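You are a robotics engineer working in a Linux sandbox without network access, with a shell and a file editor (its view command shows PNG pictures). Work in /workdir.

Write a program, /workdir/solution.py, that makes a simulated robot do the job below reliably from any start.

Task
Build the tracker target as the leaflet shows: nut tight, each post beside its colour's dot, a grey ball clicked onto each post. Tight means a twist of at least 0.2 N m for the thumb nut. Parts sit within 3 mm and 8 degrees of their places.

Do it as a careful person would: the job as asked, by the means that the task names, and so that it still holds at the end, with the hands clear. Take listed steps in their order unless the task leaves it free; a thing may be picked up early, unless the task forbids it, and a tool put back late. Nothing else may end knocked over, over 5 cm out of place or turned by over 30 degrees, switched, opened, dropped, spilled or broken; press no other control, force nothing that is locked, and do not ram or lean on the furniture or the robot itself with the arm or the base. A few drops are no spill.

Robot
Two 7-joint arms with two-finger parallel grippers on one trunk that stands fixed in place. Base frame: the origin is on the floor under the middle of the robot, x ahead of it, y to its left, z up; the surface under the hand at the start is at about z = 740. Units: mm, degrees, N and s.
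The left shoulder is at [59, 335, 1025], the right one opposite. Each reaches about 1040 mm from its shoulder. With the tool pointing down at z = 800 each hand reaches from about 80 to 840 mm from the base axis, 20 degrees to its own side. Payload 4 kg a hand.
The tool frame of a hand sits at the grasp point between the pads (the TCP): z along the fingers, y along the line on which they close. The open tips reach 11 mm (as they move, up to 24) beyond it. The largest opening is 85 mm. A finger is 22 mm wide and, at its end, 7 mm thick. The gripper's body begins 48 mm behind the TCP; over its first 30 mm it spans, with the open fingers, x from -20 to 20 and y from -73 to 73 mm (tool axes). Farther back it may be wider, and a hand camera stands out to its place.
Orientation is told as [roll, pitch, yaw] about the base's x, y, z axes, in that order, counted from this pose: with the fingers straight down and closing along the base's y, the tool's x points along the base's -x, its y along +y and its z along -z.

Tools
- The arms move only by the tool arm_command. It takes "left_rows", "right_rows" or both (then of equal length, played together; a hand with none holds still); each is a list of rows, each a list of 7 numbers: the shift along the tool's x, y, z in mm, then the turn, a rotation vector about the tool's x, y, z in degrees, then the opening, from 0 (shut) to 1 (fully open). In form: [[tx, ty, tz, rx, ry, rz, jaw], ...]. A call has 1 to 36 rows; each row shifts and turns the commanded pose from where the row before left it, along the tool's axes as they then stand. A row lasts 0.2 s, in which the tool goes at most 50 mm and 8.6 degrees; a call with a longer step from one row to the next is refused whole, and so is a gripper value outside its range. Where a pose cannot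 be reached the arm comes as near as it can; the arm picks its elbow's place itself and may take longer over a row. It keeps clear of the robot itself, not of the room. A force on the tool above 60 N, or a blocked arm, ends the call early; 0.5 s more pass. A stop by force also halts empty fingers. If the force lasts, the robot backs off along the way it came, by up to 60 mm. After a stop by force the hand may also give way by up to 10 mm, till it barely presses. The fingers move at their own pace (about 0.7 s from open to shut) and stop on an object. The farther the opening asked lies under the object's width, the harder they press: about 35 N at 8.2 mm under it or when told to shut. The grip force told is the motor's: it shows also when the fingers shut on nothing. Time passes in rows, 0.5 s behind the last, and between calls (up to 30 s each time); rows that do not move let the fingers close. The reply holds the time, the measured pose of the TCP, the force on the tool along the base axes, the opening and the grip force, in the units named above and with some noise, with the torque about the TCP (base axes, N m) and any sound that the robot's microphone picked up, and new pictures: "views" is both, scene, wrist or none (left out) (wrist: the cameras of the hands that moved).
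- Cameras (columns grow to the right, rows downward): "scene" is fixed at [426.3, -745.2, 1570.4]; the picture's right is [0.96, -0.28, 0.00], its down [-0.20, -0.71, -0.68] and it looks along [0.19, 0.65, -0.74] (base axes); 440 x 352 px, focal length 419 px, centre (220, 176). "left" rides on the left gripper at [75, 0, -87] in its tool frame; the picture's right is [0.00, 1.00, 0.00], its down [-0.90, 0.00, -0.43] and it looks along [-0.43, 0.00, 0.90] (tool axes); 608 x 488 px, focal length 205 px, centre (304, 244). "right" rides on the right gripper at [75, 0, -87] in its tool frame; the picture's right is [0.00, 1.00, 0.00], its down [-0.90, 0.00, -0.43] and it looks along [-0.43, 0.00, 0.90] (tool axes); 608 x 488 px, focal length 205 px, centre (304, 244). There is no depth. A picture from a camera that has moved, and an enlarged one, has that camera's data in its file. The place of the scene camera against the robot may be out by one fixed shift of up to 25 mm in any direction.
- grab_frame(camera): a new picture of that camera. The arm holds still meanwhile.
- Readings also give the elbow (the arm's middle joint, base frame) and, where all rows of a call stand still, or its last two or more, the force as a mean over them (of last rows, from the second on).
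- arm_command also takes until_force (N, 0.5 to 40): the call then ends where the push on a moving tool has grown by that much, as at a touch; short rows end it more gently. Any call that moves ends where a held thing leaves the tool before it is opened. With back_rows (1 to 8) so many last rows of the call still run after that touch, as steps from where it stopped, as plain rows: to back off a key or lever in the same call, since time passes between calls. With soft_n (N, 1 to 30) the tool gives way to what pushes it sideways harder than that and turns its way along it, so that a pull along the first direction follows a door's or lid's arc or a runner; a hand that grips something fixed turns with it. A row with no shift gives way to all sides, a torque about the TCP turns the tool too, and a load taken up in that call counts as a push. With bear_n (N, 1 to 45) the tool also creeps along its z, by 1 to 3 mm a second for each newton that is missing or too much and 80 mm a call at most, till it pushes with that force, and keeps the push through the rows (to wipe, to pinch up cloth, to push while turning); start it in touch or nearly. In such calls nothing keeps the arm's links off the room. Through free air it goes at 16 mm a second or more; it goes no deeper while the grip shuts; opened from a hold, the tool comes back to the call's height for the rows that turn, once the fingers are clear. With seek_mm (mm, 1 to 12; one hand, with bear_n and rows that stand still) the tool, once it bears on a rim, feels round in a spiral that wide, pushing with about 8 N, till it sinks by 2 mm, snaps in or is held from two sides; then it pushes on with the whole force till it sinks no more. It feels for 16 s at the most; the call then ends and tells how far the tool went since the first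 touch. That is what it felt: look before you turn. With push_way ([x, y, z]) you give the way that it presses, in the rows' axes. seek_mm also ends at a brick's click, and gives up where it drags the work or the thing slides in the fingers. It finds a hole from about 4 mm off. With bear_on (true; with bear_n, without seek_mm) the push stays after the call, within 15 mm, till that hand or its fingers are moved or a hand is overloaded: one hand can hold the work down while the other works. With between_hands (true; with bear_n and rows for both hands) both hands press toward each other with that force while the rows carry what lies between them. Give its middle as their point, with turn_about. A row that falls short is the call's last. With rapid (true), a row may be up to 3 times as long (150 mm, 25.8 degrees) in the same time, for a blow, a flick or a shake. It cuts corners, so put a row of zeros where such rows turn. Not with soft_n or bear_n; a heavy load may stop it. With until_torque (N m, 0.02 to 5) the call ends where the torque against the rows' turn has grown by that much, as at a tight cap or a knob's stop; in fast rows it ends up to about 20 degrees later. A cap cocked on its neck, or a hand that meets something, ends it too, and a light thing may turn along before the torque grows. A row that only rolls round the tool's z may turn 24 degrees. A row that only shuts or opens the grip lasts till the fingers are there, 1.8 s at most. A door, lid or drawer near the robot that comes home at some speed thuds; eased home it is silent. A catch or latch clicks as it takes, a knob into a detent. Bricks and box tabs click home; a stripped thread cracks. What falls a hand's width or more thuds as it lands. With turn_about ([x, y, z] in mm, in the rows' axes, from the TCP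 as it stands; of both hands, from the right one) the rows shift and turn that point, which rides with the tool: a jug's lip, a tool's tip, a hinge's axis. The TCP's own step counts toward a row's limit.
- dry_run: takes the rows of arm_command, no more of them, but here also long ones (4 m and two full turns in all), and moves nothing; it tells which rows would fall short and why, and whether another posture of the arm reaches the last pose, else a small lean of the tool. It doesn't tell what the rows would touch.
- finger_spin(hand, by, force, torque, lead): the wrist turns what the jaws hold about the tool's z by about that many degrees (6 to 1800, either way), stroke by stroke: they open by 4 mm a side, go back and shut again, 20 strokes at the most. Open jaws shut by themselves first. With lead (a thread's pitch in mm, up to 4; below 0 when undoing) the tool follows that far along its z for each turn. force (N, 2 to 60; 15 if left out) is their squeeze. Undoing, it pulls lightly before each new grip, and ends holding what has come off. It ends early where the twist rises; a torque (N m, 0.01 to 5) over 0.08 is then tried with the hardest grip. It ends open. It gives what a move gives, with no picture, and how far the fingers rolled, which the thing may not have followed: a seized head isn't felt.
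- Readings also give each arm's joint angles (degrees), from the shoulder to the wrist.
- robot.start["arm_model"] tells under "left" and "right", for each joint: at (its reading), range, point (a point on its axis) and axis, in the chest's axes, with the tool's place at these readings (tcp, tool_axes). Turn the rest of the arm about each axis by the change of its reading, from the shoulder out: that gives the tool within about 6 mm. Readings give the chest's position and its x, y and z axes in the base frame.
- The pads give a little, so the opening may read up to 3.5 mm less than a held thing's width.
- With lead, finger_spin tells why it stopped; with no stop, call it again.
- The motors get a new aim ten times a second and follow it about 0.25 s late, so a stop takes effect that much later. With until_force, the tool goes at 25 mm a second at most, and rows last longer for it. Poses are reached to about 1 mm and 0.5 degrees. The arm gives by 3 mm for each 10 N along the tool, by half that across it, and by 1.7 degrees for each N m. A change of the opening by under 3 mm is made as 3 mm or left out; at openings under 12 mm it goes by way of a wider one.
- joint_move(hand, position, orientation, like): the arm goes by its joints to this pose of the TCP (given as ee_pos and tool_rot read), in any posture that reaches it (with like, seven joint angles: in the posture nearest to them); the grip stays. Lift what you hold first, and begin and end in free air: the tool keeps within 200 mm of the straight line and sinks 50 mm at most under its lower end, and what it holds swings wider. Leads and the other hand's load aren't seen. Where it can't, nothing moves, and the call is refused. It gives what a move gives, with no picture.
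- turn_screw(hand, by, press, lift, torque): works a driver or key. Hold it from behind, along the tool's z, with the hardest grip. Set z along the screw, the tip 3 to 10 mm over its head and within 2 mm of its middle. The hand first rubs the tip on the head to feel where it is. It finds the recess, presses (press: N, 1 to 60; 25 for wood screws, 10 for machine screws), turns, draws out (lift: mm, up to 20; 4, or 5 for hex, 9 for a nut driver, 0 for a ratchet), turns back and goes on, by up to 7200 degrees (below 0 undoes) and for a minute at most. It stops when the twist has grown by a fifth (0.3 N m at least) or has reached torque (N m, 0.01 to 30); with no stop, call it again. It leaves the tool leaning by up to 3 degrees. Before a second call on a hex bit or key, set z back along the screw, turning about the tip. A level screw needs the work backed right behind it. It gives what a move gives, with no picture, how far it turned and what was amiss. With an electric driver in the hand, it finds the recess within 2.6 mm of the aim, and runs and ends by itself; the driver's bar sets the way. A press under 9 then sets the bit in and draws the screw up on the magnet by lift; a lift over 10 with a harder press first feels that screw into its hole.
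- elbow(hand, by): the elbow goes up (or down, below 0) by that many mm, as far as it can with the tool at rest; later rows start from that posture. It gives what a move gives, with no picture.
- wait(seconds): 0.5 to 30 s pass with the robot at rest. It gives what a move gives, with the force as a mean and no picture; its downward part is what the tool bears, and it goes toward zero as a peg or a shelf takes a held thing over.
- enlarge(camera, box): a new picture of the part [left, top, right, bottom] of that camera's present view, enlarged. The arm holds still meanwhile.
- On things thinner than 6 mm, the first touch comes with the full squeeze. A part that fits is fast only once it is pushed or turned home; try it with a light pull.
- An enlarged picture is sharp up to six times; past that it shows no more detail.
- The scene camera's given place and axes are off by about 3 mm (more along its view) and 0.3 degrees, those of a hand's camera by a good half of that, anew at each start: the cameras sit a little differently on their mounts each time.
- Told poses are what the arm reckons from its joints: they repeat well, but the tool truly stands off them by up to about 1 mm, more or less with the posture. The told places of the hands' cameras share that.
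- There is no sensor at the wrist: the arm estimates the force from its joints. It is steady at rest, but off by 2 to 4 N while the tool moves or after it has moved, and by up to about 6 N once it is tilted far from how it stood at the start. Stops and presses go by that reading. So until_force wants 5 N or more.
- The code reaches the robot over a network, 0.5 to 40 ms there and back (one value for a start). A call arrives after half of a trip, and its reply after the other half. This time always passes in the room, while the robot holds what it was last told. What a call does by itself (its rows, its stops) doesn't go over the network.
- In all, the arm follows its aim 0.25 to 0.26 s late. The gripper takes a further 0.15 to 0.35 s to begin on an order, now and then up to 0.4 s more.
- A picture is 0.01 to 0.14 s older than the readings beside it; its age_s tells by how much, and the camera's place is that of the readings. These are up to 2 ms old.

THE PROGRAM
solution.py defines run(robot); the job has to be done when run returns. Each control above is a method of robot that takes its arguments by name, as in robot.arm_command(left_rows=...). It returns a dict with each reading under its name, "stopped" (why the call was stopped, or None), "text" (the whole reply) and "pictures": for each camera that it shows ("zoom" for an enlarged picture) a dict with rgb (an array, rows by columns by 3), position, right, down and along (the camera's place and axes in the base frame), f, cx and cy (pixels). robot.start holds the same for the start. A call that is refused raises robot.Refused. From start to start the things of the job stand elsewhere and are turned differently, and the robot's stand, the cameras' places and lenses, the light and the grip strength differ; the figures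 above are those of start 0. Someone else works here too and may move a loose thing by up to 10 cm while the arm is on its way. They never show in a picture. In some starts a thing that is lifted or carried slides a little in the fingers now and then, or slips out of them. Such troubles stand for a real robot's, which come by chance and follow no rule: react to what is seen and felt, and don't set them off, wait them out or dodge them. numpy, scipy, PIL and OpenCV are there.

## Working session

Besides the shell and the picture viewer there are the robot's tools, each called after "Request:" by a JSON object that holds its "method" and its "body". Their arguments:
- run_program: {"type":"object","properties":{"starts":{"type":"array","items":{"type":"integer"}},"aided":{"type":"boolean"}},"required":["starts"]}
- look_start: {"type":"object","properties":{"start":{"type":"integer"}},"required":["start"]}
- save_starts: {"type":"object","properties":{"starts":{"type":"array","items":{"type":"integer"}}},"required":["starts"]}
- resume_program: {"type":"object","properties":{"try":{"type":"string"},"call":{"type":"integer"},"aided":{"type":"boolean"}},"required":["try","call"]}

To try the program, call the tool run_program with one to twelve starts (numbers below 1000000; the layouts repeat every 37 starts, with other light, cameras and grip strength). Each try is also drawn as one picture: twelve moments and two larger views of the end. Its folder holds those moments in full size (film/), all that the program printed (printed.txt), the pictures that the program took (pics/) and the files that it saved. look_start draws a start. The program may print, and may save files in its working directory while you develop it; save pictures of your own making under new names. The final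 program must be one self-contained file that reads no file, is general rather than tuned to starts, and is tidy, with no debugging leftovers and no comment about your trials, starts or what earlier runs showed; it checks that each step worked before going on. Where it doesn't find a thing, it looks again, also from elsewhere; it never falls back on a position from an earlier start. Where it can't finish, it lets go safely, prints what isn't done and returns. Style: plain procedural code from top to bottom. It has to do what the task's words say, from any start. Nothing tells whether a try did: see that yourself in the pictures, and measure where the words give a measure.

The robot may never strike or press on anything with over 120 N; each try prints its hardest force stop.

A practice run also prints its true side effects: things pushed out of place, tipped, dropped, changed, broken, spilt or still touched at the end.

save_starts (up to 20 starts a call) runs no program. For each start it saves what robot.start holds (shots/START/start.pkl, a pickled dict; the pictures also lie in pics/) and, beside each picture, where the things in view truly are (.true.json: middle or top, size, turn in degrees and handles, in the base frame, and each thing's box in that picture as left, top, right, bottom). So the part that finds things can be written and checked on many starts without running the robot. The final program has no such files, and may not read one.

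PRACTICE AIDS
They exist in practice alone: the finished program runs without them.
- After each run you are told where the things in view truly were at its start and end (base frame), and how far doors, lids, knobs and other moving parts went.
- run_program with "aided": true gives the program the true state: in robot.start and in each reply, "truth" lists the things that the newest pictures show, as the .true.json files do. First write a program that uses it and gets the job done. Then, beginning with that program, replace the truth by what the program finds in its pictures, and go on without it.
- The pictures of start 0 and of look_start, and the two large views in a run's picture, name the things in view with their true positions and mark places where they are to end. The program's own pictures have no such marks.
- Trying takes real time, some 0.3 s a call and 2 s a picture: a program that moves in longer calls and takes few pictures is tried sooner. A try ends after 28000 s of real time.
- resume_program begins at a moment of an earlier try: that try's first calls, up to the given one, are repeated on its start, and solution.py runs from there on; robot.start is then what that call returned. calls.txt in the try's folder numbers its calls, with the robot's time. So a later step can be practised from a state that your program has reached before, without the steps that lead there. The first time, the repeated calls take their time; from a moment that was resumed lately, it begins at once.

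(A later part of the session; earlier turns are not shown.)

```bash
cd /workdir; cat src/a_head.py src/b_parts.py src/c_arm.py src/d_cam.py
```

```text
"""Builds the tracker target: spacers, star and bar onto the stem, nut tight, six posts, six balls.

Lengths are in mm, angles in degrees, forces in N. A pose is a pair (place, axes) in the base frame.
"""
from contextlib import suppress
from functools import cache
from types import SimpleNamespace

import cv2
import numpy as np
from scipy.ndimage import gaussian_filter1d
from scipy.spatial.transform import Rotation

TABLE = 740.0
UP = np.array([0.0, 0.0, 1.0])
SIDE = {"left": 1, "right": -1}
FULL_OPENING = 85.0
READ_ZERO = np.diag([-1.0, 1.0, -1.0])      # the tool's axes where its orientation reads [0, 0, 0]

cell = SimpleNamespace()                    # the robot, its last readings and what is known of the table


class Trouble(Exception):
    """A step did not go as it should; the text says what was noticed."""


# ---------------------------------------------------------------- geometry

def turn(vector):
    return Rotation.from_rotvec(vector, degrees=True).as_matrix()


def turn_of(axes):
    return Rotation.from_matrix(axes).as_rotvec(degrees=True)


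def bearing(vector):
    return np.degrees(np.arctan2(vector[1], vector[0]))


def along(angle):
    return np.array([np.cos(np.radians(angle)), np.sin(np.radians(angle)), 0.0])


def wrap(angle):
    return (angle + 180) % 360 - 180


def length(vector):
    return float(np.linalg.norm(vector))


def placed(points, pose):
    return np.asarray(points) @ pose[1].T + pose[0]


def compose(outer, inner):
    return placed(inner[0], outer), outer[1] @ inner[1]


def inverse(pose):
    return -pose[1].T @ pose[0], pose[1].T


def raised(pose, by):
    return pose[0] + by * UP, pose[1]


def tool_axes(heading, tilt):
    """The hand with its camera toward `heading` and its fingers tilted that way from straight down."""
    return turn(heading * UP) @ turn([0, -tilt, 0]) @ np.diag([1.0, -1.0, -1.0])


def heading_and_tilt(axes):
    heading = bearing(axes[:, 1]) + 90
    return heading, np.degrees(np.arctan2(axes[:, 2] @ along(heading), -axes[2, 2]))


def ring(radius, z, at=(0, 0)):
    angles = np.linspace(0, 2 * np.pi, 40, endpoint=False)
    return np.c_[at[0] + radius * np.cos(angles), at[1] + radius * np.sin(angles), np.full(40, z)]


def lathe(*profile, at=(0, 0)):
    return np.vstack([ring(radius, z, at) for radius, z in profile])


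def sphere(radius, z):
    return lathe(*[(radius * np.sin(a), z + radius * np.cos(a)) for a in np.linspace(0.08, np.pi - 0.08, 20)])


def block(xs, ys, zs, spacing=1e9):
    """The corners of a box, or with `spacing` a grid of points all over its faces."""
    ticks = [np.linspace(a, b, max(2, int(np.ceil(abs(b - a) / spacing)) + 1)) for a, b in (xs, ys, zs)]
    grid = np.stack(np.meshgrid(*ticks, indexing="ij"), -1)
    outer = np.ones(grid.shape[:3], bool)
    outer[1:-1, 1:-1, 1:-1] = False
    return grid[outer]


# ---------------------------------------------------------------- shapes of things

DOT_HEIGHT, SOCKET_HEIGHT = 7.0, 14.0


def solid(points, colour=None):
    """A convex piece; with a colour, its outline is looked for in pictures."""
    return SimpleNamespace(points=points, colour=colour, flat=False)


def mark(points, colour):
    """A patch on an upper face."""
    return SimpleNamespace(points=points, colour=colour, flat=True)


def colourless(shapes):
    """The same shapes, to be found by any edge."""
    return [shape if shape.flat else solid(shape.points, "any") for shape in shapes]


def part_kind(name, family, colour, shapes, middle, grip, bite, lean=90, **more):
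    """A kind of part, with its foot at the origin and its axis along z.

    `middle` and `grip` are the heights of its body's middle and of the point to hold, `bite` is how far the pads
    reach below that point, and `lean` is the tilt of its axis when it lies on its side.
    """
    height = max(shape.points[:, 2].max() for shape in shapes)
    return SimpleNamespace(name=name, family=family, colour=colour, shapes=shapes, middle=middle, grip=grip, bite=bite,
                           lean=lean, height=round(height), width=round(2 * shapes[0].points[:, 0].max()), **more)


def spacer_kind(name, height):
    shapes = [solid(lathe((11, 0), (11, height))), mark(ring(10.9, height - 0.3), "light"),
              mark(ring(6.4, height - 0.4), "dark")]
    return part_kind(name, "spacer", "light", shapes, height / 2, height - 5, 11)


def post_kind(colour, body):
    top = 10 + body
    shapes = [solid(lathe((5.9, 10), (5.9, top - 2), (4.9, top)), colour), solid(lathe((2, 0), (2.9, 1), (2.9, 10)), "any"),
              solid(lathe((1.5, top), (1.5, top + 5.5), (1, top + 6)), "any")]
    return part_kind(colour + " post", "post", colour, shapes, 10 + body / 2, top - 8, 13)


def frame_kind(name, sockets):
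    """Sockets are (colour of the dot, bearing, radius); the flat of the hub's hole faces -x."""
    shapes, dots, seats = [solid(lathe((14.3, 0), (14.9, 1), (14.9, 15), (14.3, 16)), "dark")], [], []
    for colour, angle, radius in sockets:
        seats.append((colour, radius * along(angle) + SOCKET_HEIGHT * UP))
        dots.append((colour, (radius - 17) * along(angle) + DOT_HEIGHT * UP))
        shapes += [solid(lathe((8.5, 0), (8.9, 1), (8.9, SOCKET_HEIGHT - 0.5), (8.5, SOCKET_HEIGHT), at=seats[-1][1]), "dark"),
                   solid(block((0, radius), (-5.8, 5.8), (0, DOT_HEIGHT)) @ turn(angle * UP).T, "dark"),
                   mark(ring(5, DOT_HEIGHT, dots[-1][1]), colour)]
    return part_kind(name, "frame", "dark", shapes, 8, 15, 6.7, dots=dict(dots), seats=seats)


SHORT_SPACER, LONG_SPACER = spacer_kind("short spacer", 20), spacer_kind("long spacer", 30)
POSTS = {colour: post_kind(colour, body) for colour, body in (("red", 25), ("blue", 45), ("green", 65))}
STAR = frame_kind("star", [("red", 115, 86), ("blue", -130, 66), ("blue", 50, 72), ("green", -65, 82)])
BAR = frame_kind("bar", [("red", 172.5, 52), ("green", -5, 58)])
NUT = part_kind("thumb nut", "nut", "brass", [solid(lathe((13, 5), (13, 15)), "brass"), solid(lathe((8, 0), (8, 5))),
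                                              mark(ring(3, 15), "dark")], 10, 11, 7.5)
BALL = part_kind("ball", "ball", "grey", [solid(sphere(9.5, 14.5), "grey"), solid(lathe((5.5, 0), (5.5, 7)), "grey")],
                 14.5, 14.5, 7, lean=74)
STOCK = [SHORT_SPACER, STAR, LONG_SPACER, BAR, NUT] + 2 * list(POSTS.values()) + 6 * [BALL]

BASE_TOP, STEM_TOP = 16.0, 109.0
ARROW = np.array([[-52.7, 0, BASE_TOP], [-31, 13.6, BASE_TOP], [-31, -13.6, BASE_TOP]])
BASE = [solid(lathe((60, 0), (60, BASE_TOP - 1)), "any"), mark(ARROW, "orange"),
        solid(lathe((6, BASE_TOP), (6, 92.5), (3, 97))), solid(lathe((3, 97), (3, STEM_TOP)))]
PLATE = np.array([100.0, 160.0])            # the size of the post rack and of the ball tray
RACK_TOP, TRAY_TOP = 14.0, 8.0
RACK_HOLES = [(x, y, RACK_TOP - 10) for x in (-27, 27) for y in (-50, 0, 50)]


def finger_tip(opening):
    """How far the tips reach beyond the TCP."""
    return 24.3 - 0.96 * (57.15 - np.sqrt(57.15 ** 2 - (opening / 2 - 5) ** 2))


def gripper_boxes(opening):
    """The hand as boxes in its tool frame: first what rides on the fingers, then its body."""
    half, tip = opening / 2, finger_tip(opening)
    finger = [((-11, 11), (half, half + 7), (tip - 37, tip)), ((-11, 11), (half, half + 13), (tip - 40, tip - 6)),
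              ((-19.5, 19.5), (half + 2, half + 14), (tip - 52, tip - 42)),
              ((-14, 14), (half + 7, half + 30), (tip - 60, tip - 40)), ((-14, 14), (20, max(half + 30, 66)), (-85, -48))]
    body = [((-20, 20), (-45, 45), (-100, -48)), ((-38, 38), (-38, 38), (-160, -98)),
            ((-56, -31), (-20, 20), (-120, -83)), ((36, 98), (-22, 22), (-170, -83)), ((-55, 55), (-55, 55), (-330, -160))]
    return finger + [(xs, (-ys[1], -ys[0]), zs) for xs, ys, zs in finger] + body


def pad_shapes(opening):
    """Both pads with their rounded tips, and the backing that hides their outer edges."""
    half, tip = opening / 2, finger_tip(opening)
    arc = ring(5, 0)[:, :2]
    face = np.vstack([arc + [-6, tip - 5], arc + [6, tip - 5], [[-11, tip - 37.3], [11, tip - 37.3]]])
    shapes = []
    for side in (1, -1):
        shapes.append(solid(np.vstack([np.insert(face, 1, side * y, 1) for y in (half, half + 7)]), "dark"))
        shapes.append(solid(block((-11, 11), (side * (half + 1), side * (half + 30)), (tip - 60, tip - 8))))
    return shapes


# ---------------------------------------------------------------- arms

GIVE = 1.5          # mm by which the arm may give for each N


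def order(name, **arguments):
    try:
        reply = getattr(cell.robot, name)(**arguments)
    except cell.robot.Refused as refusal:
        raise Trouble(f"{name} was refused ({refusal})") from None
    if "left_ee_pos" in reply:
        cell.reading = reply
    return reply


def tool_pose(hand):
    axes = Rotation.from_euler("xyz", cell.reading[hand + "_tool_rot"], degrees=True).as_matrix() @ READ_ZERO
    return np.array(cell.reading[hand + "_ee_pos"], float), axes


def measure_arm(hand):
    model = cell.reading["arm_model"][hand]
    joints = np.array(model["point"])
    return SimpleNamespace(
        shoulder=joints[1] @ np.array(cell.reading["chest axes"]) + cell.reading["chest position"],
        upper=length(joints[3] - joints[1]), fore=length(joints[5] - joints[3]), hand=length(model["tcp"] - joints[5]),
        aim=tool_pose(hand), opening=FULL_OPENING, lens=np.zeros(3), gains=None, load=None, hold=None,
        origin=None)


def arm_bearing(hand, pose):
    arm = cell.arms[hand]
    return bearing(pose[0] - arm.hand * pose[1][:, 2] - arm.shoulder)


def strain(hand, pose):
    """How awkward a pose is for the arm: 0 if easy, infinite if out of reach."""
    arm = cell.arms[hand]
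    wrist = pose[0] - arm.hand * pose[1][:, 2]
    span = length(wrist - arm.shoulder)
    spare = arm.upper + arm.fore - span
    heading, tilt = heading_and_tilt(pose[1])
    swing = abs(wrap(heading - arm_bearing(hand, pose)))
    if spare < 5 or span < 285 or wrist[0] < 190 or swing > 135 or SIDE[hand] * pose[0][1] < -260:
        return np.inf
    out = (wrist - arm.shoulder) / span
    down = (out[2] * out - UP) / length(out[2] * out - UP)
    fold = np.arccos((arm.fore ** 2 + span ** 2 - arm.upper ** 2) / (2 * arm.fore * span))
    bend = np.degrees(np.arccos((np.cos(fold) * out + np.sin(fold) * down) @ pose[1][:, 2]))
    if bend > 105:
        return np.inf
    sideways = abs(np.sin(np.radians(tilt))) * min(swing, 90) / 30
    return (max(0, 1 - spare / 40) + max(0, 350 - span) / 60 + max(0, 15 - bend) / 30 + (swing / 130) ** 2
            + sideways ** 2)


def play(hand, poses, step=25.0, rest=3, **options):
    """Leads the tool straight through the poses in rows of at most `step`, rests, and gives the last reply."""
    arm = cell.arms[hand]
    place, axes = arm.aim
    rows = []
    for next_place, next_axes in poses:
        spin = turn_of(axes.T @ next_axes)
        count = int(max(1, np.ceil(length(next_place - place) / step), np.ceil(length(spin) / 8)))
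        for _ in range(count):
            rows.append([*(axes.T @ (next_place - place) / count), *(spin / count)])
            axes = axes @ turn(spin / count)
        place = next_place
    rows = np.insert(np.array(rows + rest * [[0.0] * 6]), 6, arm.opening / FULL_OPENING, 1)
    arm.aim = place, axes
    for batch in np.array_split(rows, int(np.ceil(len(rows) / 36))):
        reply = order("arm_command", **{hand + "_rows": batch.tolist()}, **options)
        if reply["stopped"]:
            arm.aim = tool_pose(hand)
            break
    return reply


def settle(hand, pose):
    """Nudges the tool till it reads plumb over or at the pose; a single move leaves it about 1 mm off."""
    for _ in range(8):
        if length((tool_pose(hand)[0] - pose[0])[:2]) < 0.5:
            break
        cell.arms[hand].aim = tool_pose(hand)
        play(hand, [pose], rest=2)


def feel_down(hand, by, force, step=2.0):
    """Lowers the tool by so much and by what the arm gives, till it feels the force."""
    return play(hand, [raised(cell.arms[hand].aim, -by - GIVE * force)], step, rest=0, until_force=force)


def is_at(hand, pose):
    place, axes = tool_pose(hand)
    return length(place - pose[0]) < 4 and length(turn_of(axes.T @ pose[1])) < 2


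def swing_to(hand, pose):
    """Goes to a pose in free air by the joints, and so untangles the arm."""
    direction = arm_bearing(hand, pose)
    roll = wrap(heading_and_tilt(pose[1])[0] - direction)
    like = [-SIDE[hand] * direction, 35, 0, 85, 0, 55, -SIDE[hand] * roll]
    orientation = Rotation.from_matrix(pose[1] @ READ_ZERO).as_euler("xyz", degrees=True)
    order("joint_move", hand=hand, position=pose[0].tolist(), orientation=orientation.tolist(),
          like=[float(angle) for angle in like])
    cell.arms[hand].aim = pose if is_at(hand, pose) else tool_pose(hand)


def set_opening(hand, opening):
    cell.arms[hand].opening = float(np.clip(opening, 0, FULL_OPENING))
    play(hand, [], rest=7)
    return cell.reading[hand + "_width"]


# ---------------------------------------------------------------- cameras

LENS = np.array([75.0, 0.0, -87.5])         # the hand camera's nominal place and axes in the tool frame
LENS_AXES = np.array([[0.0, 1.0, 0.0], [-0.9026, 0.0, -0.4305], [-0.4305, 0.0, 0.9026]]).T
TABLE_TINT = np.array([0.77, 1.0, 0.82])


def project(view, points):
    seen = (np.asarray(points) - view.eye) @ view.axes
    return seen[..., :2] / np.maximum(seen[..., 2:], 1.0) * view.focal + view.centre


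def on_level(view, pixel, z):
    ray = view.axes @ [*((pixel - view.centre) / view.focal), 1.0]
    return view.eye + ray * (z - view.eye[2]) / min(ray[2], -1e-3)


def scale_at(view, point):
    """Pixels to a millimetre."""
    return view.focal / max((point - view.eye) @ view.axes[:, 2], 1.0)


def shade(rgb, colour):
    """A measure that is about 1 on things of that colour and about 0 around them; "any" gives three of them."""
    r, g, b = np.moveaxis(rgb + 0.04, -1, 0)
    total = r + g + b
    greenness, warmth = (g - (r + b) / 2) / total, (r - b) / total
    return {
        "red": lambda: (r - 1.5 * g + 0.5 * b) / total / 0.55,
        "blue": lambda: (b - np.maximum(r, g)) / total / 0.22,
        "green": lambda: (greenness - 0.05) / 0.24 - 3 * np.maximum(warmth, 0),
        "brass": lambda: (np.minimum(r, g) - b) / total / 0.28,
        "orange": lambda: warmth / 0.55,
        "grey": lambda: (np.clip([1 - greenness / 0.075, 1.5 - abs(warmth) / 0.12], 0, 1).prod(0)
                         * np.maximum(np.log(total / 1.15) / 0.65, 0)),
        "light": lambda: np.minimum(r, b) - 0.65,
        "dark": lambda: -np.log(g),
        "table": lambda: (greenness > 0.028) & (greenness < 0.14) & (abs(warmth) < 0.12) & (total > 1),
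        "any": lambda: np.stack([np.log(total), 10 * greenness, 3 * warmth], -1),
    }[colour]()


def make_view(hand, picture):
    """A picture with its colours evened out by the table's, and the camera's calibrated place."""
    arm = cell.arms[hand]
    rgb = cv2.GaussianBlur(np.asarray(picture["rgb"], np.float32), (0, 0), 0.8)
    pixels = rgb[::4, ::4].reshape(-1, 3) + 1
    greenness = pixels[:, 1] / np.sqrt(pixels[:, 0] * pixels[:, 2])
    table = pixels[(greenness > 1.15) & (greenness < 1.6) & (pixels[:, 1] > 35)]
    if len(table) > 0.1 * len(pixels) or arm.gains is None:
        arm.gains = TABLE_TINT / np.median(table if len(table) else pixels, axis=0)
    tool, opening = tool_pose(hand), cell.reading[hand + "_width"]
    view = SimpleNamespace(
        rgb=rgb * arm.gains.astype(np.float32), eye=np.asarray(picture["position"]) + tool[1] @ arm.lens,
        axes=np.column_stack([picture["right"], picture["down"], picture["along"]]), focal=picture["f"],
        centre=np.array([picture["cx"], picture["cy"]]) - 0.5, hand=hand, tool=tool, opening=opening,
        hidden=np.zeros(rgb.shape[:2], np.uint8))
    for box in gripper_boxes(opening)[:-3]:
        paint(view.hidden, view, placed(block(*box), tool), 1.5)
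    if arm.load:
        blank_out(view, arm.load.kind.shapes, compose(tool, arm.hold))
    return view


def paint(mask, view, points, margin):
    """Marks in the mask what a convex piece covers, with a margin."""
    hull = np.rint(cv2.convexHull(np.clip(project(view, points), -9000, 9000).astype(np.float32))).astype(np.int32)
    cv2.fillConvexPoly(mask, hull, 1)
    cv2.polylines(mask, [hull], True, 1, int(np.clip(2 * margin * scale_at(view, np.mean(points, axis=0)), 1, 40)))


def blank_out(view, shapes, pose):
    for shape in shapes:
        paint(view.hidden, view, placed(shape.points, pose), 1.2)


def is_shown(view, pixels, border=4):
    last = np.array(view.hidden.shape[::-1]) - 1
    column, row = np.moveaxis(np.clip(pixels, 0, last).astype(int), -1, 0)
    return ((pixels >= border) & (pixels <= last - border)).all(-1) & (view.hidden[row, column] == 0)


def in_tool(view):
    """The same view told in the tool's frame, with the hand and its load no longer blanked out."""
    eye, axes = compose(inverse(view.tool), (view.eye, view.axes))
    return SimpleNamespace(**{**vars(view), "eye": eye, "axes": axes, "hidden": np.zeros_like(view.hidden)})


def snap(hand, box):
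    return make_view(hand, order("enlarge", camera=hand, box=[int(edge) for edge in box])["pictures"]["zoom"])


def snap_around(hand, points, margin):
    """An enlarged picture that holds the points with a margin around them."""
    whole = cell.robot.start["pictures"][hand]
    size = np.array(whole["rgb"].shape[1::-1])
    place, axes = tool_pose(hand)
    view = SimpleNamespace(eye=place + axes @ LENS, axes=axes @ LENS_AXES, focal=whole["f"], centre=size / 2)
    pixels = project(view, points)
    need = np.ptp(pixels, axis=0) + 2 * margin * scale_at(view, np.mean(points, axis=0))
    half = size * np.clip(max(need / size), 1 / 6, 1) / 2
    middle = np.clip((pixels.min(0) + pixels.max(0)) / 2, half, size - half)
    return snap(hand, [*(middle - half), *(middle + half)])
```

```bash
cd /workdir; cat src/e_fit.py src/f_find.py
```

```text
# ---------------------------------------------------------------- fitting shapes to pictures

def freedom(shifts=(), turns=()):
    """The ways in which a fit may move a thing, each as large as the error to be expected."""
    return np.array([[*shift, 0, 0, 0] for shift in shifts] + [[0, 0, 0, *spin] for spin in turns], float)


def on_floor(spread, spin=0):
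    return freedom(spread * np.eye(3)[:2], [spin * UP] if spin else [])


def nudged(pose, move, pivot):
    return pivot + move[:3] + turn(move[3:]) @ (pose[0] - pivot), turn(move[3:]) @ pose[1]


def outline(view, points):
    """The corners of a convex piece's outline, in space and in the picture, and its sides' outward normals."""
    pixels = project(view, points).astype(np.float32)
    corners = cv2.convexHull(pixels, returnPoints=False)[:, 0]
    sides = np.roll(pixels[corners], -1, 0) - pixels[corners]
    lengths = np.hypot(*sides.T) + 1e-6
    return points[corners], pixels[corners], sides[:, ::-1] * [1, -1] / lengths[:, None], lengths


def find_edges(view, shapes, pose, span):
    """Points on the shapes' outlines, their normals, how far along these an edge lies, and how clear it is."""
    scale = scale_at(view, pose[0])
    outlines = [outline(view, placed(shape.points, pose)) for shape in shapes]
    offsets = np.arange(-int(span * scale) - 4, int(span * scale) + 5)
    found = [(np.zeros((0, 3)), np.zeros((0, 2)), np.zeros(0), np.zeros(0))]
    for shape, (corners, _, normals, lengths) in zip(shapes, outlines):
        too_small = shape.colour == "any" and lengths.sum() < 60
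        if not shape.colour or too_small or (shape.flat and (view.eye - corners[0]) @ pose[1][:, 2] < 0):
            continue
        count, ends = int(np.clip(lengths.sum() / 4, 10, 70)), np.cumsum(lengths)
        steps = (np.arange(count) + 0.5) * ends[-1] / count
        side = np.searchsorted(ends, steps)
        share = ((ends[side] - steps) / lengths[side])[:, None]
        points = share * corners[side] + (1 - share) * np.roll(corners, -1, 0)[side]
        pixels, normals = project(view, points), normals[side]
        keep = is_shown(view, pixels)
        for other, (_, polygon, outward, _) in zip(shapes, outlines):
            if other is not shape and not other.flat and not shape.flat:
                keep &= (pixels @ outward.T - (polygon * outward).sum(1)).max(1) > 1.5
        if keep.any():
            across = (pixels[keep, None] + offsets[:, None] * normals[keep, None]).astype(np.float32)
            profiles = shade(cv2.remap(view.rgb, across, None, cv2.INTER_LINEAR, None, cv2.BORDER_REPLICATE), shape.colour)
            found.append((points[keep], normals[keep], *steepest_fall(profiles, offsets, max(1.0, scale / 6))))
    return [np.concatenate(column) for column in zip(*found)]


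def steepest_fall(profiles, offsets, blur):
    fall = -gaussian_filter1d(profiles, blur, axis=1, order=1, mode="nearest") * blur
    if fall.ndim == 3:
        fall = np.linalg.norm(fall, axis=2)
    best = (fall * np.exp(-(offsets / offsets[-1]) ** 2))[:, 1:-1].argmax(1) + 1
    before, peak, after = (fall[np.arange(len(fall)), best + step] for step in (-1, 0, 1))
    between = np.clip((before - after) / np.minimum(2 * (before - 2 * peak + after), -1e-6), -1, 1)
    return offsets[best] + between, np.clip((peak - 0.03) / 0.08, 0, 1)


def fit(views, shapes, pose, moves, span, pivot=None):
    """Moves the shapes from `pose` onto their edges, looked for `span` to both sides.

    Gives the pose, the share of the visible outline that lies on an edge, and the number of points that do.
    """
    start, amounts = pose, np.zeros(len(moves))
    pivot = pose[0] if pivot is None else pivot
    for reach in (span, span / 2, span / 4, span / 6):
        found = []
        for view in views:
            points, normals, gaps, clear = find_edges(view, shapes, pose, reach)
            flow = moves[:, None, :3] + np.cross(np.radians(moves[:, None, 3:]), points - pivot)
            slopes = 100 * ((project(view, points + flow / 100) - project(view, points)) * normals).sum(2).T
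            found.append((slopes, gaps, clear, np.full(len(gaps), scale_at(view, pose[0]))))
        slopes, gaps, clear, scale = (np.concatenate(column) for column in zip(*found))
        step = np.zeros(len(moves))
        for width in (reach, reach / 2, reach / 3, reach / 3):
            miss = (gaps - slopes @ step) / np.maximum(width * scale, 1.5)
            weighted = slopes.T * clear / (1 + miss ** 2) ** 2 / 3
            step = np.linalg.solve(weighted @ slopes + np.eye(len(moves)), weighted @ gaps - amounts)
        amounts += step
        pose = nudged(start, amounts @ moves, pivot)
    hits = clear @ np.exp(-((gaps - slopes @ step) / np.maximum(0.5 * scale, 2.6)) ** 4)
    return SimpleNamespace(pose=pose, share=hits / (len(gaps) + 3), hits=hits)


def search(view, shapes, pose, moves, span, pivot, hops):
    """Fits from `pose` and from poses a hop away; one of those wins only if it is clearly better."""
    near = fit([view], shapes, pose, moves, span, pivot)
    far = max((fit([view], shapes, nudged(pose, hop, pivot), moves, span, pivot + hop[:3]) for hop in hops),
              key=lambda result: result.hits)
    log('   search', near.share, near.hits, far.hits, 'FAR' if far.hits > 1.2 * near.hits + 2 else '')
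    return far if far.hits > 1.2 * near.hits + 2 else near


def calibrate(hand, views):
    """Finds how the camera sits on its mount from where it sees the open pads."""
    views = [in_tool(view) for view in views]
    result = fit(views, pad_shapes(views[0].opening), (np.zeros(3), np.eye(3)), freedom(4 * np.eye(3)), 6)
    if result.share > 0.3:
        cell.arms[hand].lens = cell.arms[hand].lens - result.pose[0]
    return result


# ---------------------------------------------------------------- the table and what is on it

MAP_CORNER, MAP_SIZE = np.array([200, -800]), np.array([1000, 1600])     # height maps, 1 mm to a cell


def map_cells(points):
    index = np.clip(np.rint(np.asarray(points)[..., :2] - MAP_CORNER).astype(int), 0, MAP_SIZE - 1)
    return index[..., 0], index[..., 1]


def height_map(pieces):
    """How high above the table these convex pieces reach."""
    heights = np.zeros(MAP_SIZE, np.uint8)
    for points in sorted(pieces, key=lambda points: points[:, 2].max()):
        hull = cv2.convexHull(np.column_stack(map_cells(points)[::-1]).astype(np.int32))
        cv2.fillConvexPoly(heights, hull, int(np.clip(round(points[:, 2].max() - TABLE), 0, 255)))
    return heights


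def disc(radius):
    return cv2.getStructuringElement(cv2.MORPH_ELLIPSE, (2 * radius + 1, 2 * radius + 1))


def pieces_of(shapes, pose):
    return [placed(shape.points, pose) for shape in shapes if not shape.flat]


def middle_of(kind, pose):
    return placed([0, 0, kind.middle], pose)


def blobs(view, colour, least, most):
    """The outlines, in pixels, of the patches of a colour whose area in mm2 lies between the two."""
    mask = cv2.morphologyEx((shade(view.rgb, colour) > 0.5).astype(np.uint8), cv2.MORPH_CLOSE, disc(1))
    for contour in cv2.findContours(mask * (1 - view.hidden), cv2.RETR_LIST, cv2.CHAIN_APPROX_NONE)[0]:
        if len(contour) > 7 and cv2.contourArea(contour, oriented=True) < 0:
            hull = cv2.convexHull(contour)[:, 0].astype(float)
            if least < area(np.array([on_level(view, pixel, TABLE + 12)[:2] for pixel in hull])) < most:
                yield hull


def area(polygon):
    return cv2.contourArea(polygon.astype(np.float32))


def centre_of(polygon):
    moments = cv2.moments(polygon.astype(np.float32))
    return np.array([moments["m10"], moments["m01"]]) / moments["m00"]


def showing(views, point):
    return [view for view in views if is_shown(view, project(view, point), -15 * scale_at(view, point))]


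def best_fit(views, shapes, poses, moves, span):
    results = [fit(seen_by, shapes, pose, moves, span) for pose in poses if (seen_by := showing(views, pose[0]))]
    return max(results, key=lambda result: result.share, default=SimpleNamespace(share=0))


def find_base(views):
    """The base's pose, or None; its turn is taken from the one best picture, since the cameras never quite agree."""
    arrows = [on_level(view, centre_of(hull), TABLE + BASE_TOP) for view in views for hull in blobs(view, "orange", 200, 400)]
    guesses = [(arrow - turn(yaw * UP) @ ARROW.mean(0), turn(yaw * UP)) for arrow in arrows for yaw in range(0, 360, 20)]
    result = best_fit(views, BASE, guesses, on_floor(5, 10), 8)
    log('base', result.share)
    if result.share < 0.5:
        return None
    singly = [fit([view], BASE, result.pose, on_floor(3, 5), 4) for view in views]
    return result.pose[0], max(singly, key=lambda single: single.hits).pose[1]


def bare_table(views, points):
    """Which points lie in front of bare table in some picture, so that nothing can be there."""
    bare = np.zeros(len(points), bool)
    for view in views:
        pixels = project(view, points)
        shown = is_shown(view, pixels, 1)
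        bare[shown] |= shade(view.rgb[pixels[shown, 1].astype(int), pixels[shown, 0].astype(int)], "table")
    return bare


def map_scenery(views):
    """Maps what is too large to be a part: rack, tray and base, and other things as high as they might be."""
    coarse = 4
    grid = np.stack(np.mgrid[:MAP_SIZE[0]:coarse, :MAP_SIZE[1]:coarse], -1) + MAP_CORNER + coarse / 2
    grid = np.insert(grid, 2, TABLE + 6, 2)
    bare = bare_table(views, grid.reshape(-1, 3)).reshape(grid.shape[:2]).astype(np.uint8)
    bare = cv2.morphologyEx(bare, cv2.MORPH_OPEN, disc(1))
    top = max(cv2.findContours(bare, cv2.RETR_EXTERNAL, cv2.CHAIN_APPROX_SIMPLE)[0], key=cv2.contourArea)
    table = cv2.fillConvexPoly(np.zeros_like(bare), cv2.convexHull(top), 1)
    count, labels = cv2.connectedComponents(cv2.morphologyEx(table * (1 - bare), cv2.MORPH_OPEN, disc(6)))
    floors, other, cell.holes = [placed(lathe((60, 0), (60, BASE_TOP)), cell.base)], np.zeros_like(bare), []
    for label in range(1, count):
        points = grid[labels == label]
        plate = fit_plate(views, points)
        if plate:
            floors.append(placed(plate.corners, plate.pose))
            cell.holes.extend(placed(RACK_HOLES, plate.pose) if plate.top == RACK_TOP else [])
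        elif length(points.mean(0) - cell.base[0]) > 40:
            other |= cv2.dilate((labels == label).astype(np.uint8), disc(2))
    standing = other > 0
    for z in range(10, 260, 10):
        other[standing] = z
        standing[standing] = ~bare_table(views, grid[standing] + z * UP)
    fine = np.ones((coarse, coarse), np.uint8)
    cell.table = np.kron(table * (other == 0), fine)
    cell.floor = np.maximum(height_map(floors), np.kron(cv2.morphologyEx(other, cv2.MORPH_CLOSE, disc(4)), fine))


def fit_plate(views, points):
    """The rack or the tray, if one of them covers these points."""
    centre, sides, angle = cv2.minAreaRect(points[:, :2].astype(np.float32))
    if abs(np.sort(sides) - PLATE).max() > 30:
        return None
    pose = np.array([*centre, TABLE]), turn((angle + 90 * (sides[0] > sides[1])) * UP)
    shades = [view.rgb[row, column].sum() for view in views for pixels in [project(view, points)]
              for column, row in pixels[is_shown(view, pixels)].astype(int)]
    top = RACK_TOP if np.median(shades) > 2.6 else TRAY_TOP
    corners = block(*np.outer(PLATE, [-0.5, 0.5]), (0, top))
    return SimpleNamespace(corners=corners, top=top, pose=fit(views, [solid(corners, "any")], pose, on_floor(8, 5), 12).pose)


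def floor_under(view, pixel, above):
    """The points at which a pixel's ray passes so far `above` the floor that is there."""
    for floor in (BASE_TOP, RACK_TOP, TRAY_TOP, 0):
        point = on_level(view, pixel, TABLE + floor + above)
        if cell.floor[map_cells(point)] == floor and cell.table[map_cells(point)]:
            yield point


def stances(kind, view, hull):
    """The poses in which a round part could stand or lie to make this patch in the picture."""
    pixel = centre_of(hull)
    seen_at = kind.height if kind.family == "spacer" else kind.middle
    for point in floor_under(view, pixel, seen_at):
        yield point - seen_at * UP, np.eye(3)
    flat = np.array([on_level(view, corner, TABLE + kind.width / 2)[:2] for corner in hull], np.float32)
    _, sides, angle = cv2.minAreaRect(flat)
    lengthwise = angle + 90 * (sides[1] > sides[0])
    for point in floor_under(view, pixel, kind.width / 2):
        for direction in np.arange(0, 360, 180 if kind.family == "post" else 45) + lengthwise:
            yield lying(kind, point, direction)


def lying(kind, middle, direction):
    axes = turn(direction * UP) @ turn([0, kind.lean, 0])
    return middle - kind.middle * axes[:, 2], axes


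def is_upright(pose):
    return pose[1][2, 2] > 0.95


def fit_part(views, kind, pose, span):
    turns = kind.family == "frame" or not is_upright(pose)
    result = fit(views, kind.shapes, pose, on_floor(span, 4 * span * turns), span, middle_of(kind, pose))
    return SimpleNamespace(kind=kind, **vars(result))


def find_round(views, kinds):
    """Sightings of parts of these kinds, which are all of one colour; posts are first looked for in the rack's holes."""
    sightings = [fit_part(seen_by, kind, (hole, np.eye(3)), 4) for kind in kinds if kind.family == "post"
                 for hole in cell.holes if (seen_by := showing(views, hole + kind.middle * UP))]
    least, most = min(kind.width for kind in kinds) ** 2 / 3, max(kind.width * kind.height for kind in kinds) * 2.5
    for view in views:
        for hull in blobs(view, kinds[0].colour, least, most):
            if any(seen.share > 0.6 and cv2.pointPolygonTest(hull.astype(np.float32), project(
                    view, middle_of(seen.kind, seen.pose)).tolist(), False) > 0 for seen in sightings):
                continue
            results = []
            for kind in kinds:
                face = next(shape.points for shape in kind.shapes if shape.colour == kind.colour)
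                for pose in stances(kind, view, hull):
                    if area(hull) > 0.5 * area(outline(view, placed(face, pose))[1]):
                        results.append(fit_part(showing(views, middle_of(kind, pose)) or [view], kind, pose, 5))
            sightings += sorted(results, key=merit)[-1:]
    return sightings


def merit(sighting):
    """How well a sighting fits, with credit for standing upright and for sitting in a hole of the rack."""
    in_hole = any(length(sighting.pose[0] - hole) < 5 for hole in cell.holes)
    return sighting.share + is_upright(sighting.pose) * (0.05 + 0.15 * in_hole)


def find_frames(views, kinds):
    """Sightings of the star and the bar, by their red and green dots."""
    dots = {colour: [point for view in views for hull in blobs(view, colour, 15, 110)
                     for point in floor_under(view, centre_of(hull), DOT_HEIGHT)] for colour in ("red", "green")}
    sightings = []
    for kind in kinds:
        between = kind.dots["green"] - kind.dots["red"]
        for red in dots["red"]:
            for green in dots["green"]:
                axes = turn((bearing(green - red) - bearing(between)) * UP)
                pose = red - axes @ kind.dots["red"], axes
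                if length(placed(kind.dots["green"], pose) - green) < 7 and not any(
                        seen.share > 0.6 and length(seen.pose[0] - pose[0]) < 8 for seen in sightings):
                    sightings.append(fit_part(views, kind, pose, 4))
    return sightings


def sight_parts(views, kinds):
    """All parts of these kinds that the pictures show, the clearest first."""
    sightings = []
    for colour in dict.fromkeys(kind.colour for kind in kinds):
        alike = list({kind.name: kind for kind in kinds if kind.colour == colour}.values())
        sightings += (find_frames if alike[0].family == "frame" else find_round)(views, alike)
    distinct = []
    for seen in sorted(sightings, key=merit, reverse=True):
        taken = height_map([piece for other in distinct for piece in pieces_of(other.kind.shapes, other.pose)])
        if seen.share > 0.3 and not taken[map_cells(middle_of(seen.kind, seen.pose))]:
            distinct.append(seen)
    return distinct
```

```bash
cd /workdir; cat src/g_plan.py src/h_look.py
```

```text
# ---------------------------------------------------------------- planning

PLAY = 6.0          # the gap between each open pad and the part
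HOVER = 55.0        # how far above a grip the hand stops to look
EASY = 4.0          # the cost up to which a move is taken without looking for a better one


def obstacles(without=None):
    pieces = pieces_of(BASE, cell.base)
    for part in cell.parts:
        if part is not without and part.pose is not None:
            pieces += pieces_of(part.kind.shapes, part.pose)
    return np.maximum(cell.floor, height_map(pieces))


def room_without(part):
    """The obstacles' heights, widened by three margins, each with what it costs to come that near."""
    heights = obstacles(part)
    return [(cv2.dilate(heights, disc(margin)), cost) for margin, cost in ((2, np.inf), (5, 1.5), (10, 0.4))]


@cache
def hand_points(width):
    """Points all over the hand, opened for a part of that width."""
    opening = min(width + 2 * PLAY, FULL_OPENING)
    tip = finger_tip(opening)
    points = [shape.points[::3] for shape in pad_shapes(opening) if shape.colour]
    for xs, ys, zs in gripper_boxes(opening):
        if zs[1] > -25:
            points.append(block(xs, ys, (zs[0], min(zs[1], tip - 5)), 5))
        else:
            points.append(block(*[np.add(sorted(sides), (-3, 3)) for sides in (xs, ys, zs)], 10))
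    return np.vstack(points) + (finger_tip(width) - tip) * UP


def pose_cost(hand, tool, width, room, rise):
    """What it costs to hold a part at this pose of the tool, coming straight down from `rise` above."""
    cost = max(strain(hand, tool), strain(hand, raised(tool, rise)))
    if cost < np.inf:
        points = placed(hand_points(width), tool)
        where = map_cells(points)
        cost += next((price for heights, price in room if (points[:, 2] < TABLE + 1 + heights[where]).any()), 0)
    return cost


def gripping(kind, pose, heading, tilt):
    """The tool's pose for taking a part that stands or lies at `pose`."""
    axes = tool_axes(heading, tilt)
    above_corner = (kind.bite if is_upright(pose) else min(kind.bite, kind.width / 2 - 1.5)) - 5
    sine = abs(np.sin(np.radians(tilt)))
    inward = np.clip(above_corner / (sine + 0.3), 0, 6)
    behind_tips = 5 + (above_corner - inward * sine) / np.cos(np.radians(tilt))
    in_pads = [(inward - 6) * (1 if tilt >= 0 else -1), 0, finger_tip(kind.width) - behind_tips]
    return placed([0, 0, kind.grip], pose) - axes @ in_pads, axes


def spun(pose, angle):
    return pose[0], turn(angle * UP) @ pose[1]


def best_move(kind, start, goal, room, rise, plumb=False):
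    """The cheapest way to take a part from `start` to `goal` in one grip; with `plumb` the tool must point down."""
    best = SimpleNamespace(cost=np.inf)
    if is_upright(start):
        hub_flats = bearing(start[1][:, 0]) + np.arange(22.5, 360, 45)
        headings = hub_flats if kind.family == "frame" else range(-180, 180, 15)
        tilts = (0, 2, 4) if plumb else range(-10, 51, 5)
    else:
        skews = (0, 15, -15, 30, -30) if kind is BALL and not is_upright(goal) else [0]
        headings, tilts = bearing(start[1][:, 1]) + np.add.outer((90, -90), skews).ravel(), range(-60, 61, 5)
    spins = range(0, 360, 15) if kind.family != "frame" and is_upright(goal) else [0]
    for hand in SIDE:
        for tilt in tilts:
            takes = [(pose_cost(hand, tool, kind.width, room, HOVER), heading, tool)
                     for heading in headings for tool in [gripping(kind, start, heading, tilt)]]
            if kind.family != "frame" and is_upright(start):
                takes = [min(takes, key=lambda take: take[0])]
            for take_cost, heading, tool in takes:
                grip = compose(inverse(start), tool)
                lean = heading_and_tilt(goal[1] @ grip[1])[1]
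                cost = take_cost + (tilt / 60) ** 4 + ((lean / 3) ** 2 if plumb else ((lean - 6) / 30) ** 2)
                for spin in spins if cost < best.cost else []:
                    seat = spun(goal, spin)
                    total = cost + pose_cost(hand, compose(seat, grip), kind.width, room, rise)
                    if total < best.cost:
                        best = SimpleNamespace(cost=total, hand=hand, heading=heading, tilt=tilt, goal=seat)
    return best


def free_spots(part):
    """A few roomy places on the table within easy reach."""
    blocked = (obstacles(part) > 0) | (cell.table == 0)
    roomy = cv2.distanceTransform((~blocked).astype(np.uint8), cv2.DIST_L2, 5)
    need = 25 + max(length(point[:2]) for shape in part.kind.shapes for point in shape.points[::5])
    spots = []
    for near in ((480, 0), (560, 170), (560, -170), (480, 300), (480, -300)):
        grid = np.stack(np.mgrid[-90:91:10, -90:91:10, :1], -1).reshape(-1, 3) + [*near, TABLE]
        space = roomy[map_cells(grid)]
        choice = np.argmax(np.minimum(space, need + 25) - 0.1 * np.hypot(*(grid[:, :2] - near).T))
        if space[choice] > need:
            spots.append(grid[choice].astype(float))
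    return spots


def stopovers(part, upright):
    """Poses in which the part could stand, or lie, on a free spot to be gripped anew."""
    kind = part.kind
    yaws = [0] if upright and kind.family != "frame" else range(0, 360, 30)
    return [(spot, turn(yaw * UP)) if upright else lying(kind, spot + kind.width / 2 * UP, yaw)
            for spot in free_spots(part) for yaw in yaws]


def cheapest(moves):
    return min(moves, key=lambda move: move.cost, default=SimpleNamespace(cost=np.inf))


def plan_move(part, step):
    """The next move for a part: to its seat, or to a free spot first if no single grip serves well.

    A ball or the nut that lies on its side is first stood up on the table.
    """
    kind, room = part.kind, room_without(part)
    to_seat = is_upright(part.pose) or kind not in (BALL, NUT)
    goals = [seat_of(step)] if to_seat else stopovers(part, True)

    def onward(start):
        return cheapest(best_move(kind, start, goal, room, step.depth + 15, to_seat and kind is NUT) for goal in goals)

    best = onward(part.pose)
    best.final = to_seat
    for between in stopovers(part, is_upright(part.pose)) if best.cost > EASY else []:
        first = best_move(kind, part.pose, between, room, HOVER)
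        first.cost, first.final = first.cost + 2, False
        if first.cost < best.cost:
            first.cost += onward(between).cost
            best = cheapest([best, first])
    best.part = part
    return best


def choose_move(step):
    """Plans for one loose part of the step's kind after the other, till one is easy to get at."""
    found = [part for part in cell.parts if part.kind is step.kind and not part.built and part.pose]
    if not found:
        raise Trouble(f"no {step.kind.name} is to be seen")
    moves = []
    for part in sorted(found, key=lambda part: not is_upright(part.pose)):
        moves.append(plan_move(part, step))
        if moves[-1].cost < EASY:
            break
    if cheapest(moves).cost == np.inf:
        raise Trouble(f"neither hand can get at the {step.kind.name}")
    return cheapest(moves)


def within_reach(hand, pose):
    """The pose, drawn in level toward the shoulder if the arm would be stretched out."""
    arm = cell.arms[hand]
    wrist = pose[0] - arm.hand * pose[1][:, 2] - arm.shoulder
    most = np.sqrt(max((arm.upper + arm.fore - 8) ** 2 - wrist[2] ** 2, 0))
    return pose[0] - max(0, length(wrist[:2]) - most) * along(bearing(wrist)), pose[1]


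def travel(hand, goal):
    """Swings the hand and its load to a pose, no higher than it takes to clear what lies between."""
    arm = cell.arms[hand]
    if cell.floor is None:
        play(hand, [goal], 40)
        return
    ends = []
    for pose in (arm.aim, goal):
        wrist, direction = pose[0] - arm.hand * pose[1][:, 2] - arm.shoulder, arm_bearing(hand, pose)
        heading, tilt = heading_and_tilt(pose[1])
        ends.append([length(wrist[:2]), wrist[2], direction, wrap(heading - direction), tilt])
    count = int(3 + length(goal[0] - arm.aim[0]) / 18 + abs(np.diff(ends, axis=0)[0, 2:]).max() / 6)
    path = []
    for radius, z, direction, roll, tilt in np.linspace(*ends, count):
        axes = tool_axes(direction + roll, tilt)
        path.append((arm.shoulder + radius * along(direction) + z * UP + arm.hand * axes[:, 2], axes))
    path[0], path[-1] = arm.aim, goal
    points = np.vstack([hand_points(FULL_OPENING if arm.opening > 60 else 20)]
                       + (pieces_of(arm.load.kind.shapes, arm.hold) if arm.load else []))
    heights = np.maximum(cv2.dilate(obstacles(), disc(18)), 42) + TABLE + 16
    needed = np.array([pose[0][2] + max(0, (heights[map_cells(moved)] - moved[:, 2]).max())
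                       for pose in path for moved in [placed(points, pose)]])
    apart = np.maximum(abs(np.subtract.outer(np.arange(count), np.arange(count))) - 1, 0)
    levels = (needed - 12 * apart).max(1)
    path = [within_reach(hand, raised(pose, level - pose[0][2])) for pose, level in zip(path, levels)]
    stopped = play(hand, path + [goal])["stopped"]
    check_load(hand)
    if stopped:
        raise Trouble(f"the {hand} arm was stopped on its way ({stopped})")
    if not is_at(hand, goal):
        arm.aim = tool_pose(hand)
        play(hand, [goal])
    if not is_at(hand, goal):
        swing_to(hand, within_reach(hand, raised(goal, max(0, tool_pose(hand)[0][2] - goal[0][2]))))
        play(hand, [goal])
        check_load(hand)
    if not is_at(hand, goal):
        raise Trouble(f"the {hand} arm fell short of its pose")


def check_load(hand):
    arm = cell.arms[hand]
    if arm.load and cell.reading[hand + "_width"] < arm.load.kind.width - 6:
        name, arm.load = arm.load.kind.name, None
        raise Trouble(f"the {name} is no longer between the fingers")


def rest_pose(hand):
    return np.array([330.0, SIDE[hand] * 480, 980]), tool_axes(0, 0)


def park(hand):
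    if not is_at(hand, rest_pose(hand)):
        travel(hand, rest_pose(hand))


def untangle(hand):
    """A steep grip can leave the wrist flipped over, which costs it range; it is turned back at the rest pose."""
    if abs(cell.reading[hand + "_joint angles"][4]) > 100:
        park(hand)
        with suppress(Trouble):
            swing_to(hand, rest_pose(hand))


# ---------------------------------------------------------------- looking

WIDE_BOX, FINGER_BOX = (144, 40, 464, 297), (194, 220, 414, 396)
CLEAR_SIGHT = 0.52


def scan_table(shift):
    """Pictures of the whole table from a grid of places, moved by `shift`; each hand takes its own side."""
    views = []
    for hand, side in SIDE.items():
        park(other_hand(hand))
        arm, fingers = cell.arms[hand], []
        arm.opening = FULL_OPENING
        rows = [(430, 0), (530, 16), (610, 32)]
        for column, y in enumerate((480, 240, 0)[:3 if side < 0 else 2]):
            for x, tilt in rows[::-1] if column % 2 else rows:
                travel(hand, (np.array([x, side * y, 975.0]) + shift, tool_axes(0, tilt)))
                views.append(snap(hand, WIDE_BOX))
                if not arm.lens.any() and tilt == 16:
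                    fingers.append(snap(hand, FINGER_BOX))
        if fingers:
            calibrate(hand, fingers)
            for view in views:
                view.eye = view.eye + view.tool[1] @ arm.lens * (view.hand == hand)
    return views


def other_hand(hand):
    return "left" if hand == "right" else "right"


def blank_out_built(view):
    blank_out(view, BASE[1:], cell.base)
    for part in cell.parts:
        if part.built:
            blank_out(view, part.kind.shapes, part.pose)


def move_target(before, after):
    """Notes that the base, with all that is built on it, has gone from one pose to another."""
    change = compose(after, inverse(before))
    log('target', placed(cell.base[0], change) - cell.base[0], turn_of(change[1]))
    cell.base = compose(change, cell.base)
    for part in cell.parts:
        if part.built:
            part.pose = compose(change, part.pose)


def survey():
    """Finds the base, the scenery and all loose parts anew."""
    cell.surveys += 1
    views = scan_table(np.array([(0, 0, 0), (25, 70, 15), (-15, -70, 30)][(cell.surveys - 1) % 3]))
    base = find_base(views)
    cell.base = cell.base or base
    if cell.base is None:
        raise Trouble("the base is not to be seen")
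    if base and (length(base[0] - cell.base[0]) > 5 or length(turn_of(base[1] @ cell.base[1].T)) > 5):
        move_target(cell.base, base)
    map_scenery(views)
    for view in views:
        blank_out_built(view)
    loose = [part for part in cell.parts if not part.built]
    sightings = [seen for seen in sight_parts(views, [part.kind for part in loose])
                 if seen.share > CLEAR_SIGHT and seen.hits > 12]
    for part in loose:
        seen = next((seen for seen in sightings if seen.kind is part.kind), None)
        sightings = [other for other in sightings if other is not seen]
        part.pose = seen and seen.pose
    log('survey', [(p.kind.name, p.pose and np.round(p.pose[0]).tolist(), p.pose and is_upright(p.pose)) for p in loose])
    follow_target("right")
    cell.stale = False


def look_around(hand):
    """Makes sure that bare table doesn't show where a loose part should be."""
    view = snap(hand, (64, 30, 544, 415))
    for part in cell.parts:
        if part.pose and not part.built:
            middles = np.array([piece.mean(0) for piece in pieces_of(part.kind.shapes, part.pose)])
            if bare_table([view], middles).mean() > 0.6 and fit_part([view], part.kind, part.pose, 3).share < 0.3:
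                raise Trouble(f"the {part.kind.name} has left its place")


def look_closely(hand, part):
    """Measures a loose part's pose from the hand above it."""
    kind = part.kind
    view = snap_around(hand, np.vstack(pieces_of(kind.shapes, part.pose)), 22)
    blank_out_built(view)
    sightings = [fit_part([view], kind, part.pose, 4)]
    if kind.family != "frame":
        sightings += [seen for seen in sight_parts([view], [kind])
                      if length(middle_of(kind, seen.pose) - middle_of(kind, part.pose)) < 20]
    seen = max(sightings, key=merit)
    log('close', view.id, kind.name, seen.pose[0], seen.pose[0] - part.pose[0], is_upright(seen.pose), np.array([s.share for s in sightings]))
    DBG(view, kind.shapes, seen.pose)
    if seen.share < 0.4:
        raise Trouble(f"the {kind.name} is not where it was seen")
    part.pose = fit_part([view], kind, seen.pose, 1.5).pose


def load_pose(hand):
    return compose(tool_pose(hand), cell.arms[hand].hold)


def look_at_load(hand):
    """Measures how the part sits between the pads, where it may have slid or tipped; tells whether that worked."""
    arm = cell.arms[hand]
    kind = arm.load.kind
    view = in_tool(snap_around(hand, np.vstack(pieces_of(kind.shapes, load_pose(hand))), 12))
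    blank_out(view, pad_shapes(view.opening)[::2], (np.zeros(3), np.eye(3)))
    shapes, end_on = colourless(kind.shapes), arm.hold[1][0, 2] > 0.5
    if kind.family == "post" and not end_on:
        shapes[:2] = kind.shapes[0], solid(kind.shapes[1].points)
    down, grip = -UP @ view.tool[1], placed([0, 0, kind.grip], arm.hold)
    moves = freedom([*0.7 * np.eye(3), 1.5 * down], [[0, 1.5, 0], 1.5 * arm.hold[1][:, 2] * (kind.family == "frame")])
    hops = [np.array([*slide * down, 0, tip, 0]) for slide in (0, 4, 8, -7) for tip in (0, 8, -8) if slide or tip]
    result = search(view, shapes, arm.hold, moves, 3, grip, hops)
    log('load', view.id, kind.name, result.share, tool_pose(hand)[1] @ (placed([0, 0, kind.grip], result.pose) - grip), turn_of(result.pose[1] @ arm.hold[1].T))
    DBG(view, shapes, result.pose)
    if result.share > 0.3:
        arm.hold = result.pose
    return result.share > 0.3


def measure(hand, shapes, pose, moves, pivot, spin=0):
    """Fits a piece of the target in a new picture, leaving out what is built above it; it may have spun so far."""
    view = snap_around(hand, np.vstack(pieces_of(shapes, pose)), 12)
    for part in cell.parts:
        if part.built and part.pose[0][2] > pose[0][2] + 1:
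            blank_out(view, part.kind.shapes, part.pose)
    result = search(view, shapes, pose, moves, 4, pivot, np.vstack([on_floor(4, spin), -on_floor(4, spin)]))
    log('measure', view.id, result.share, result.hits, result.pose[0] - pose[0], turn_of(result.pose[1] @ pose[1].T))
    DBG(view, shapes, result.pose)
    return result


def look_at_seat(hand, step):
    """The step's seat as it is seen from where the hand is now."""
    seat = seat_of(step)
    if step.onto is None:
        shapes, pose, moves = BASE, cell.base, on_floor(2, 0.2)
    else:
        shapes, pose, moves = step.onto.kind.shapes, step.onto.part.pose, on_floor(2, 1.5 * (step.kind is NUT))
    if step.kind.family == "post":
        first = 1 + 3 * int(np.argmin([length(socket - step.seat) for _, socket in step.onto.kind.seats]))
        shapes = shapes[first:first + 3] + [mark(ring(3.2, SOCKET_HEIGHT - 1.7, step.seat), "dark")]
    if step.kind is BALL:
        moves = freedom(2 * np.eye(3)[:2], np.eye(3)[:2])
    result = measure(hand, shapes, pose, moves, seat[0])
    if result.share < 0.3:
        raise Trouble(f"the seat for the {step.kind.name} is not to be seen")
    return placed(step.seat, result.pose), seat[1]


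def go_to_view(hand, place, aside):
    travel(hand, (np.array([place[0] - 70, place[1] + aside, 965]), tool_axes(0, 12)))


def find_on_seat(hand, kind, seat):
    """The pose of a part on this seat, or None; looks from where the hand is, then from other sides."""
    keyed = kind.family == "frame"
    for aside in (None, 30, -30, 70, -70):
        if aside:
            go_to_view(hand, seat[0], aside)
        result = measure(hand, kind.shapes, seat, on_floor(2, 1.5 * keyed), seat[0], 5 * keyed)
        if result.share > 0.33 and length(result.pose[0] - seat[0]) < 7:
            return result.pose
    return None


def follow_target(hand):
    """Measures by the star whether the base has turned or slid a little, and then how the bar stands over it."""
    for frame in [part for part in cell.parts if part.kind.family == "frame" and part.built]:
        go_to_view(hand, cell.base[0], 0)
        result = measure(hand, frame.kind.shapes, frame.pose, on_floor(3, 3), frame.pose[0], 6)
        if result.share > 0.4:
            pose = result.pose if length(result.pose[0] - frame.pose[0]) > 5 else (frame.pose[0], result.pose[1])
            if frame.kind is STAR:
                move_target(frame.pose, pose)
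            frame.pose = pose
```

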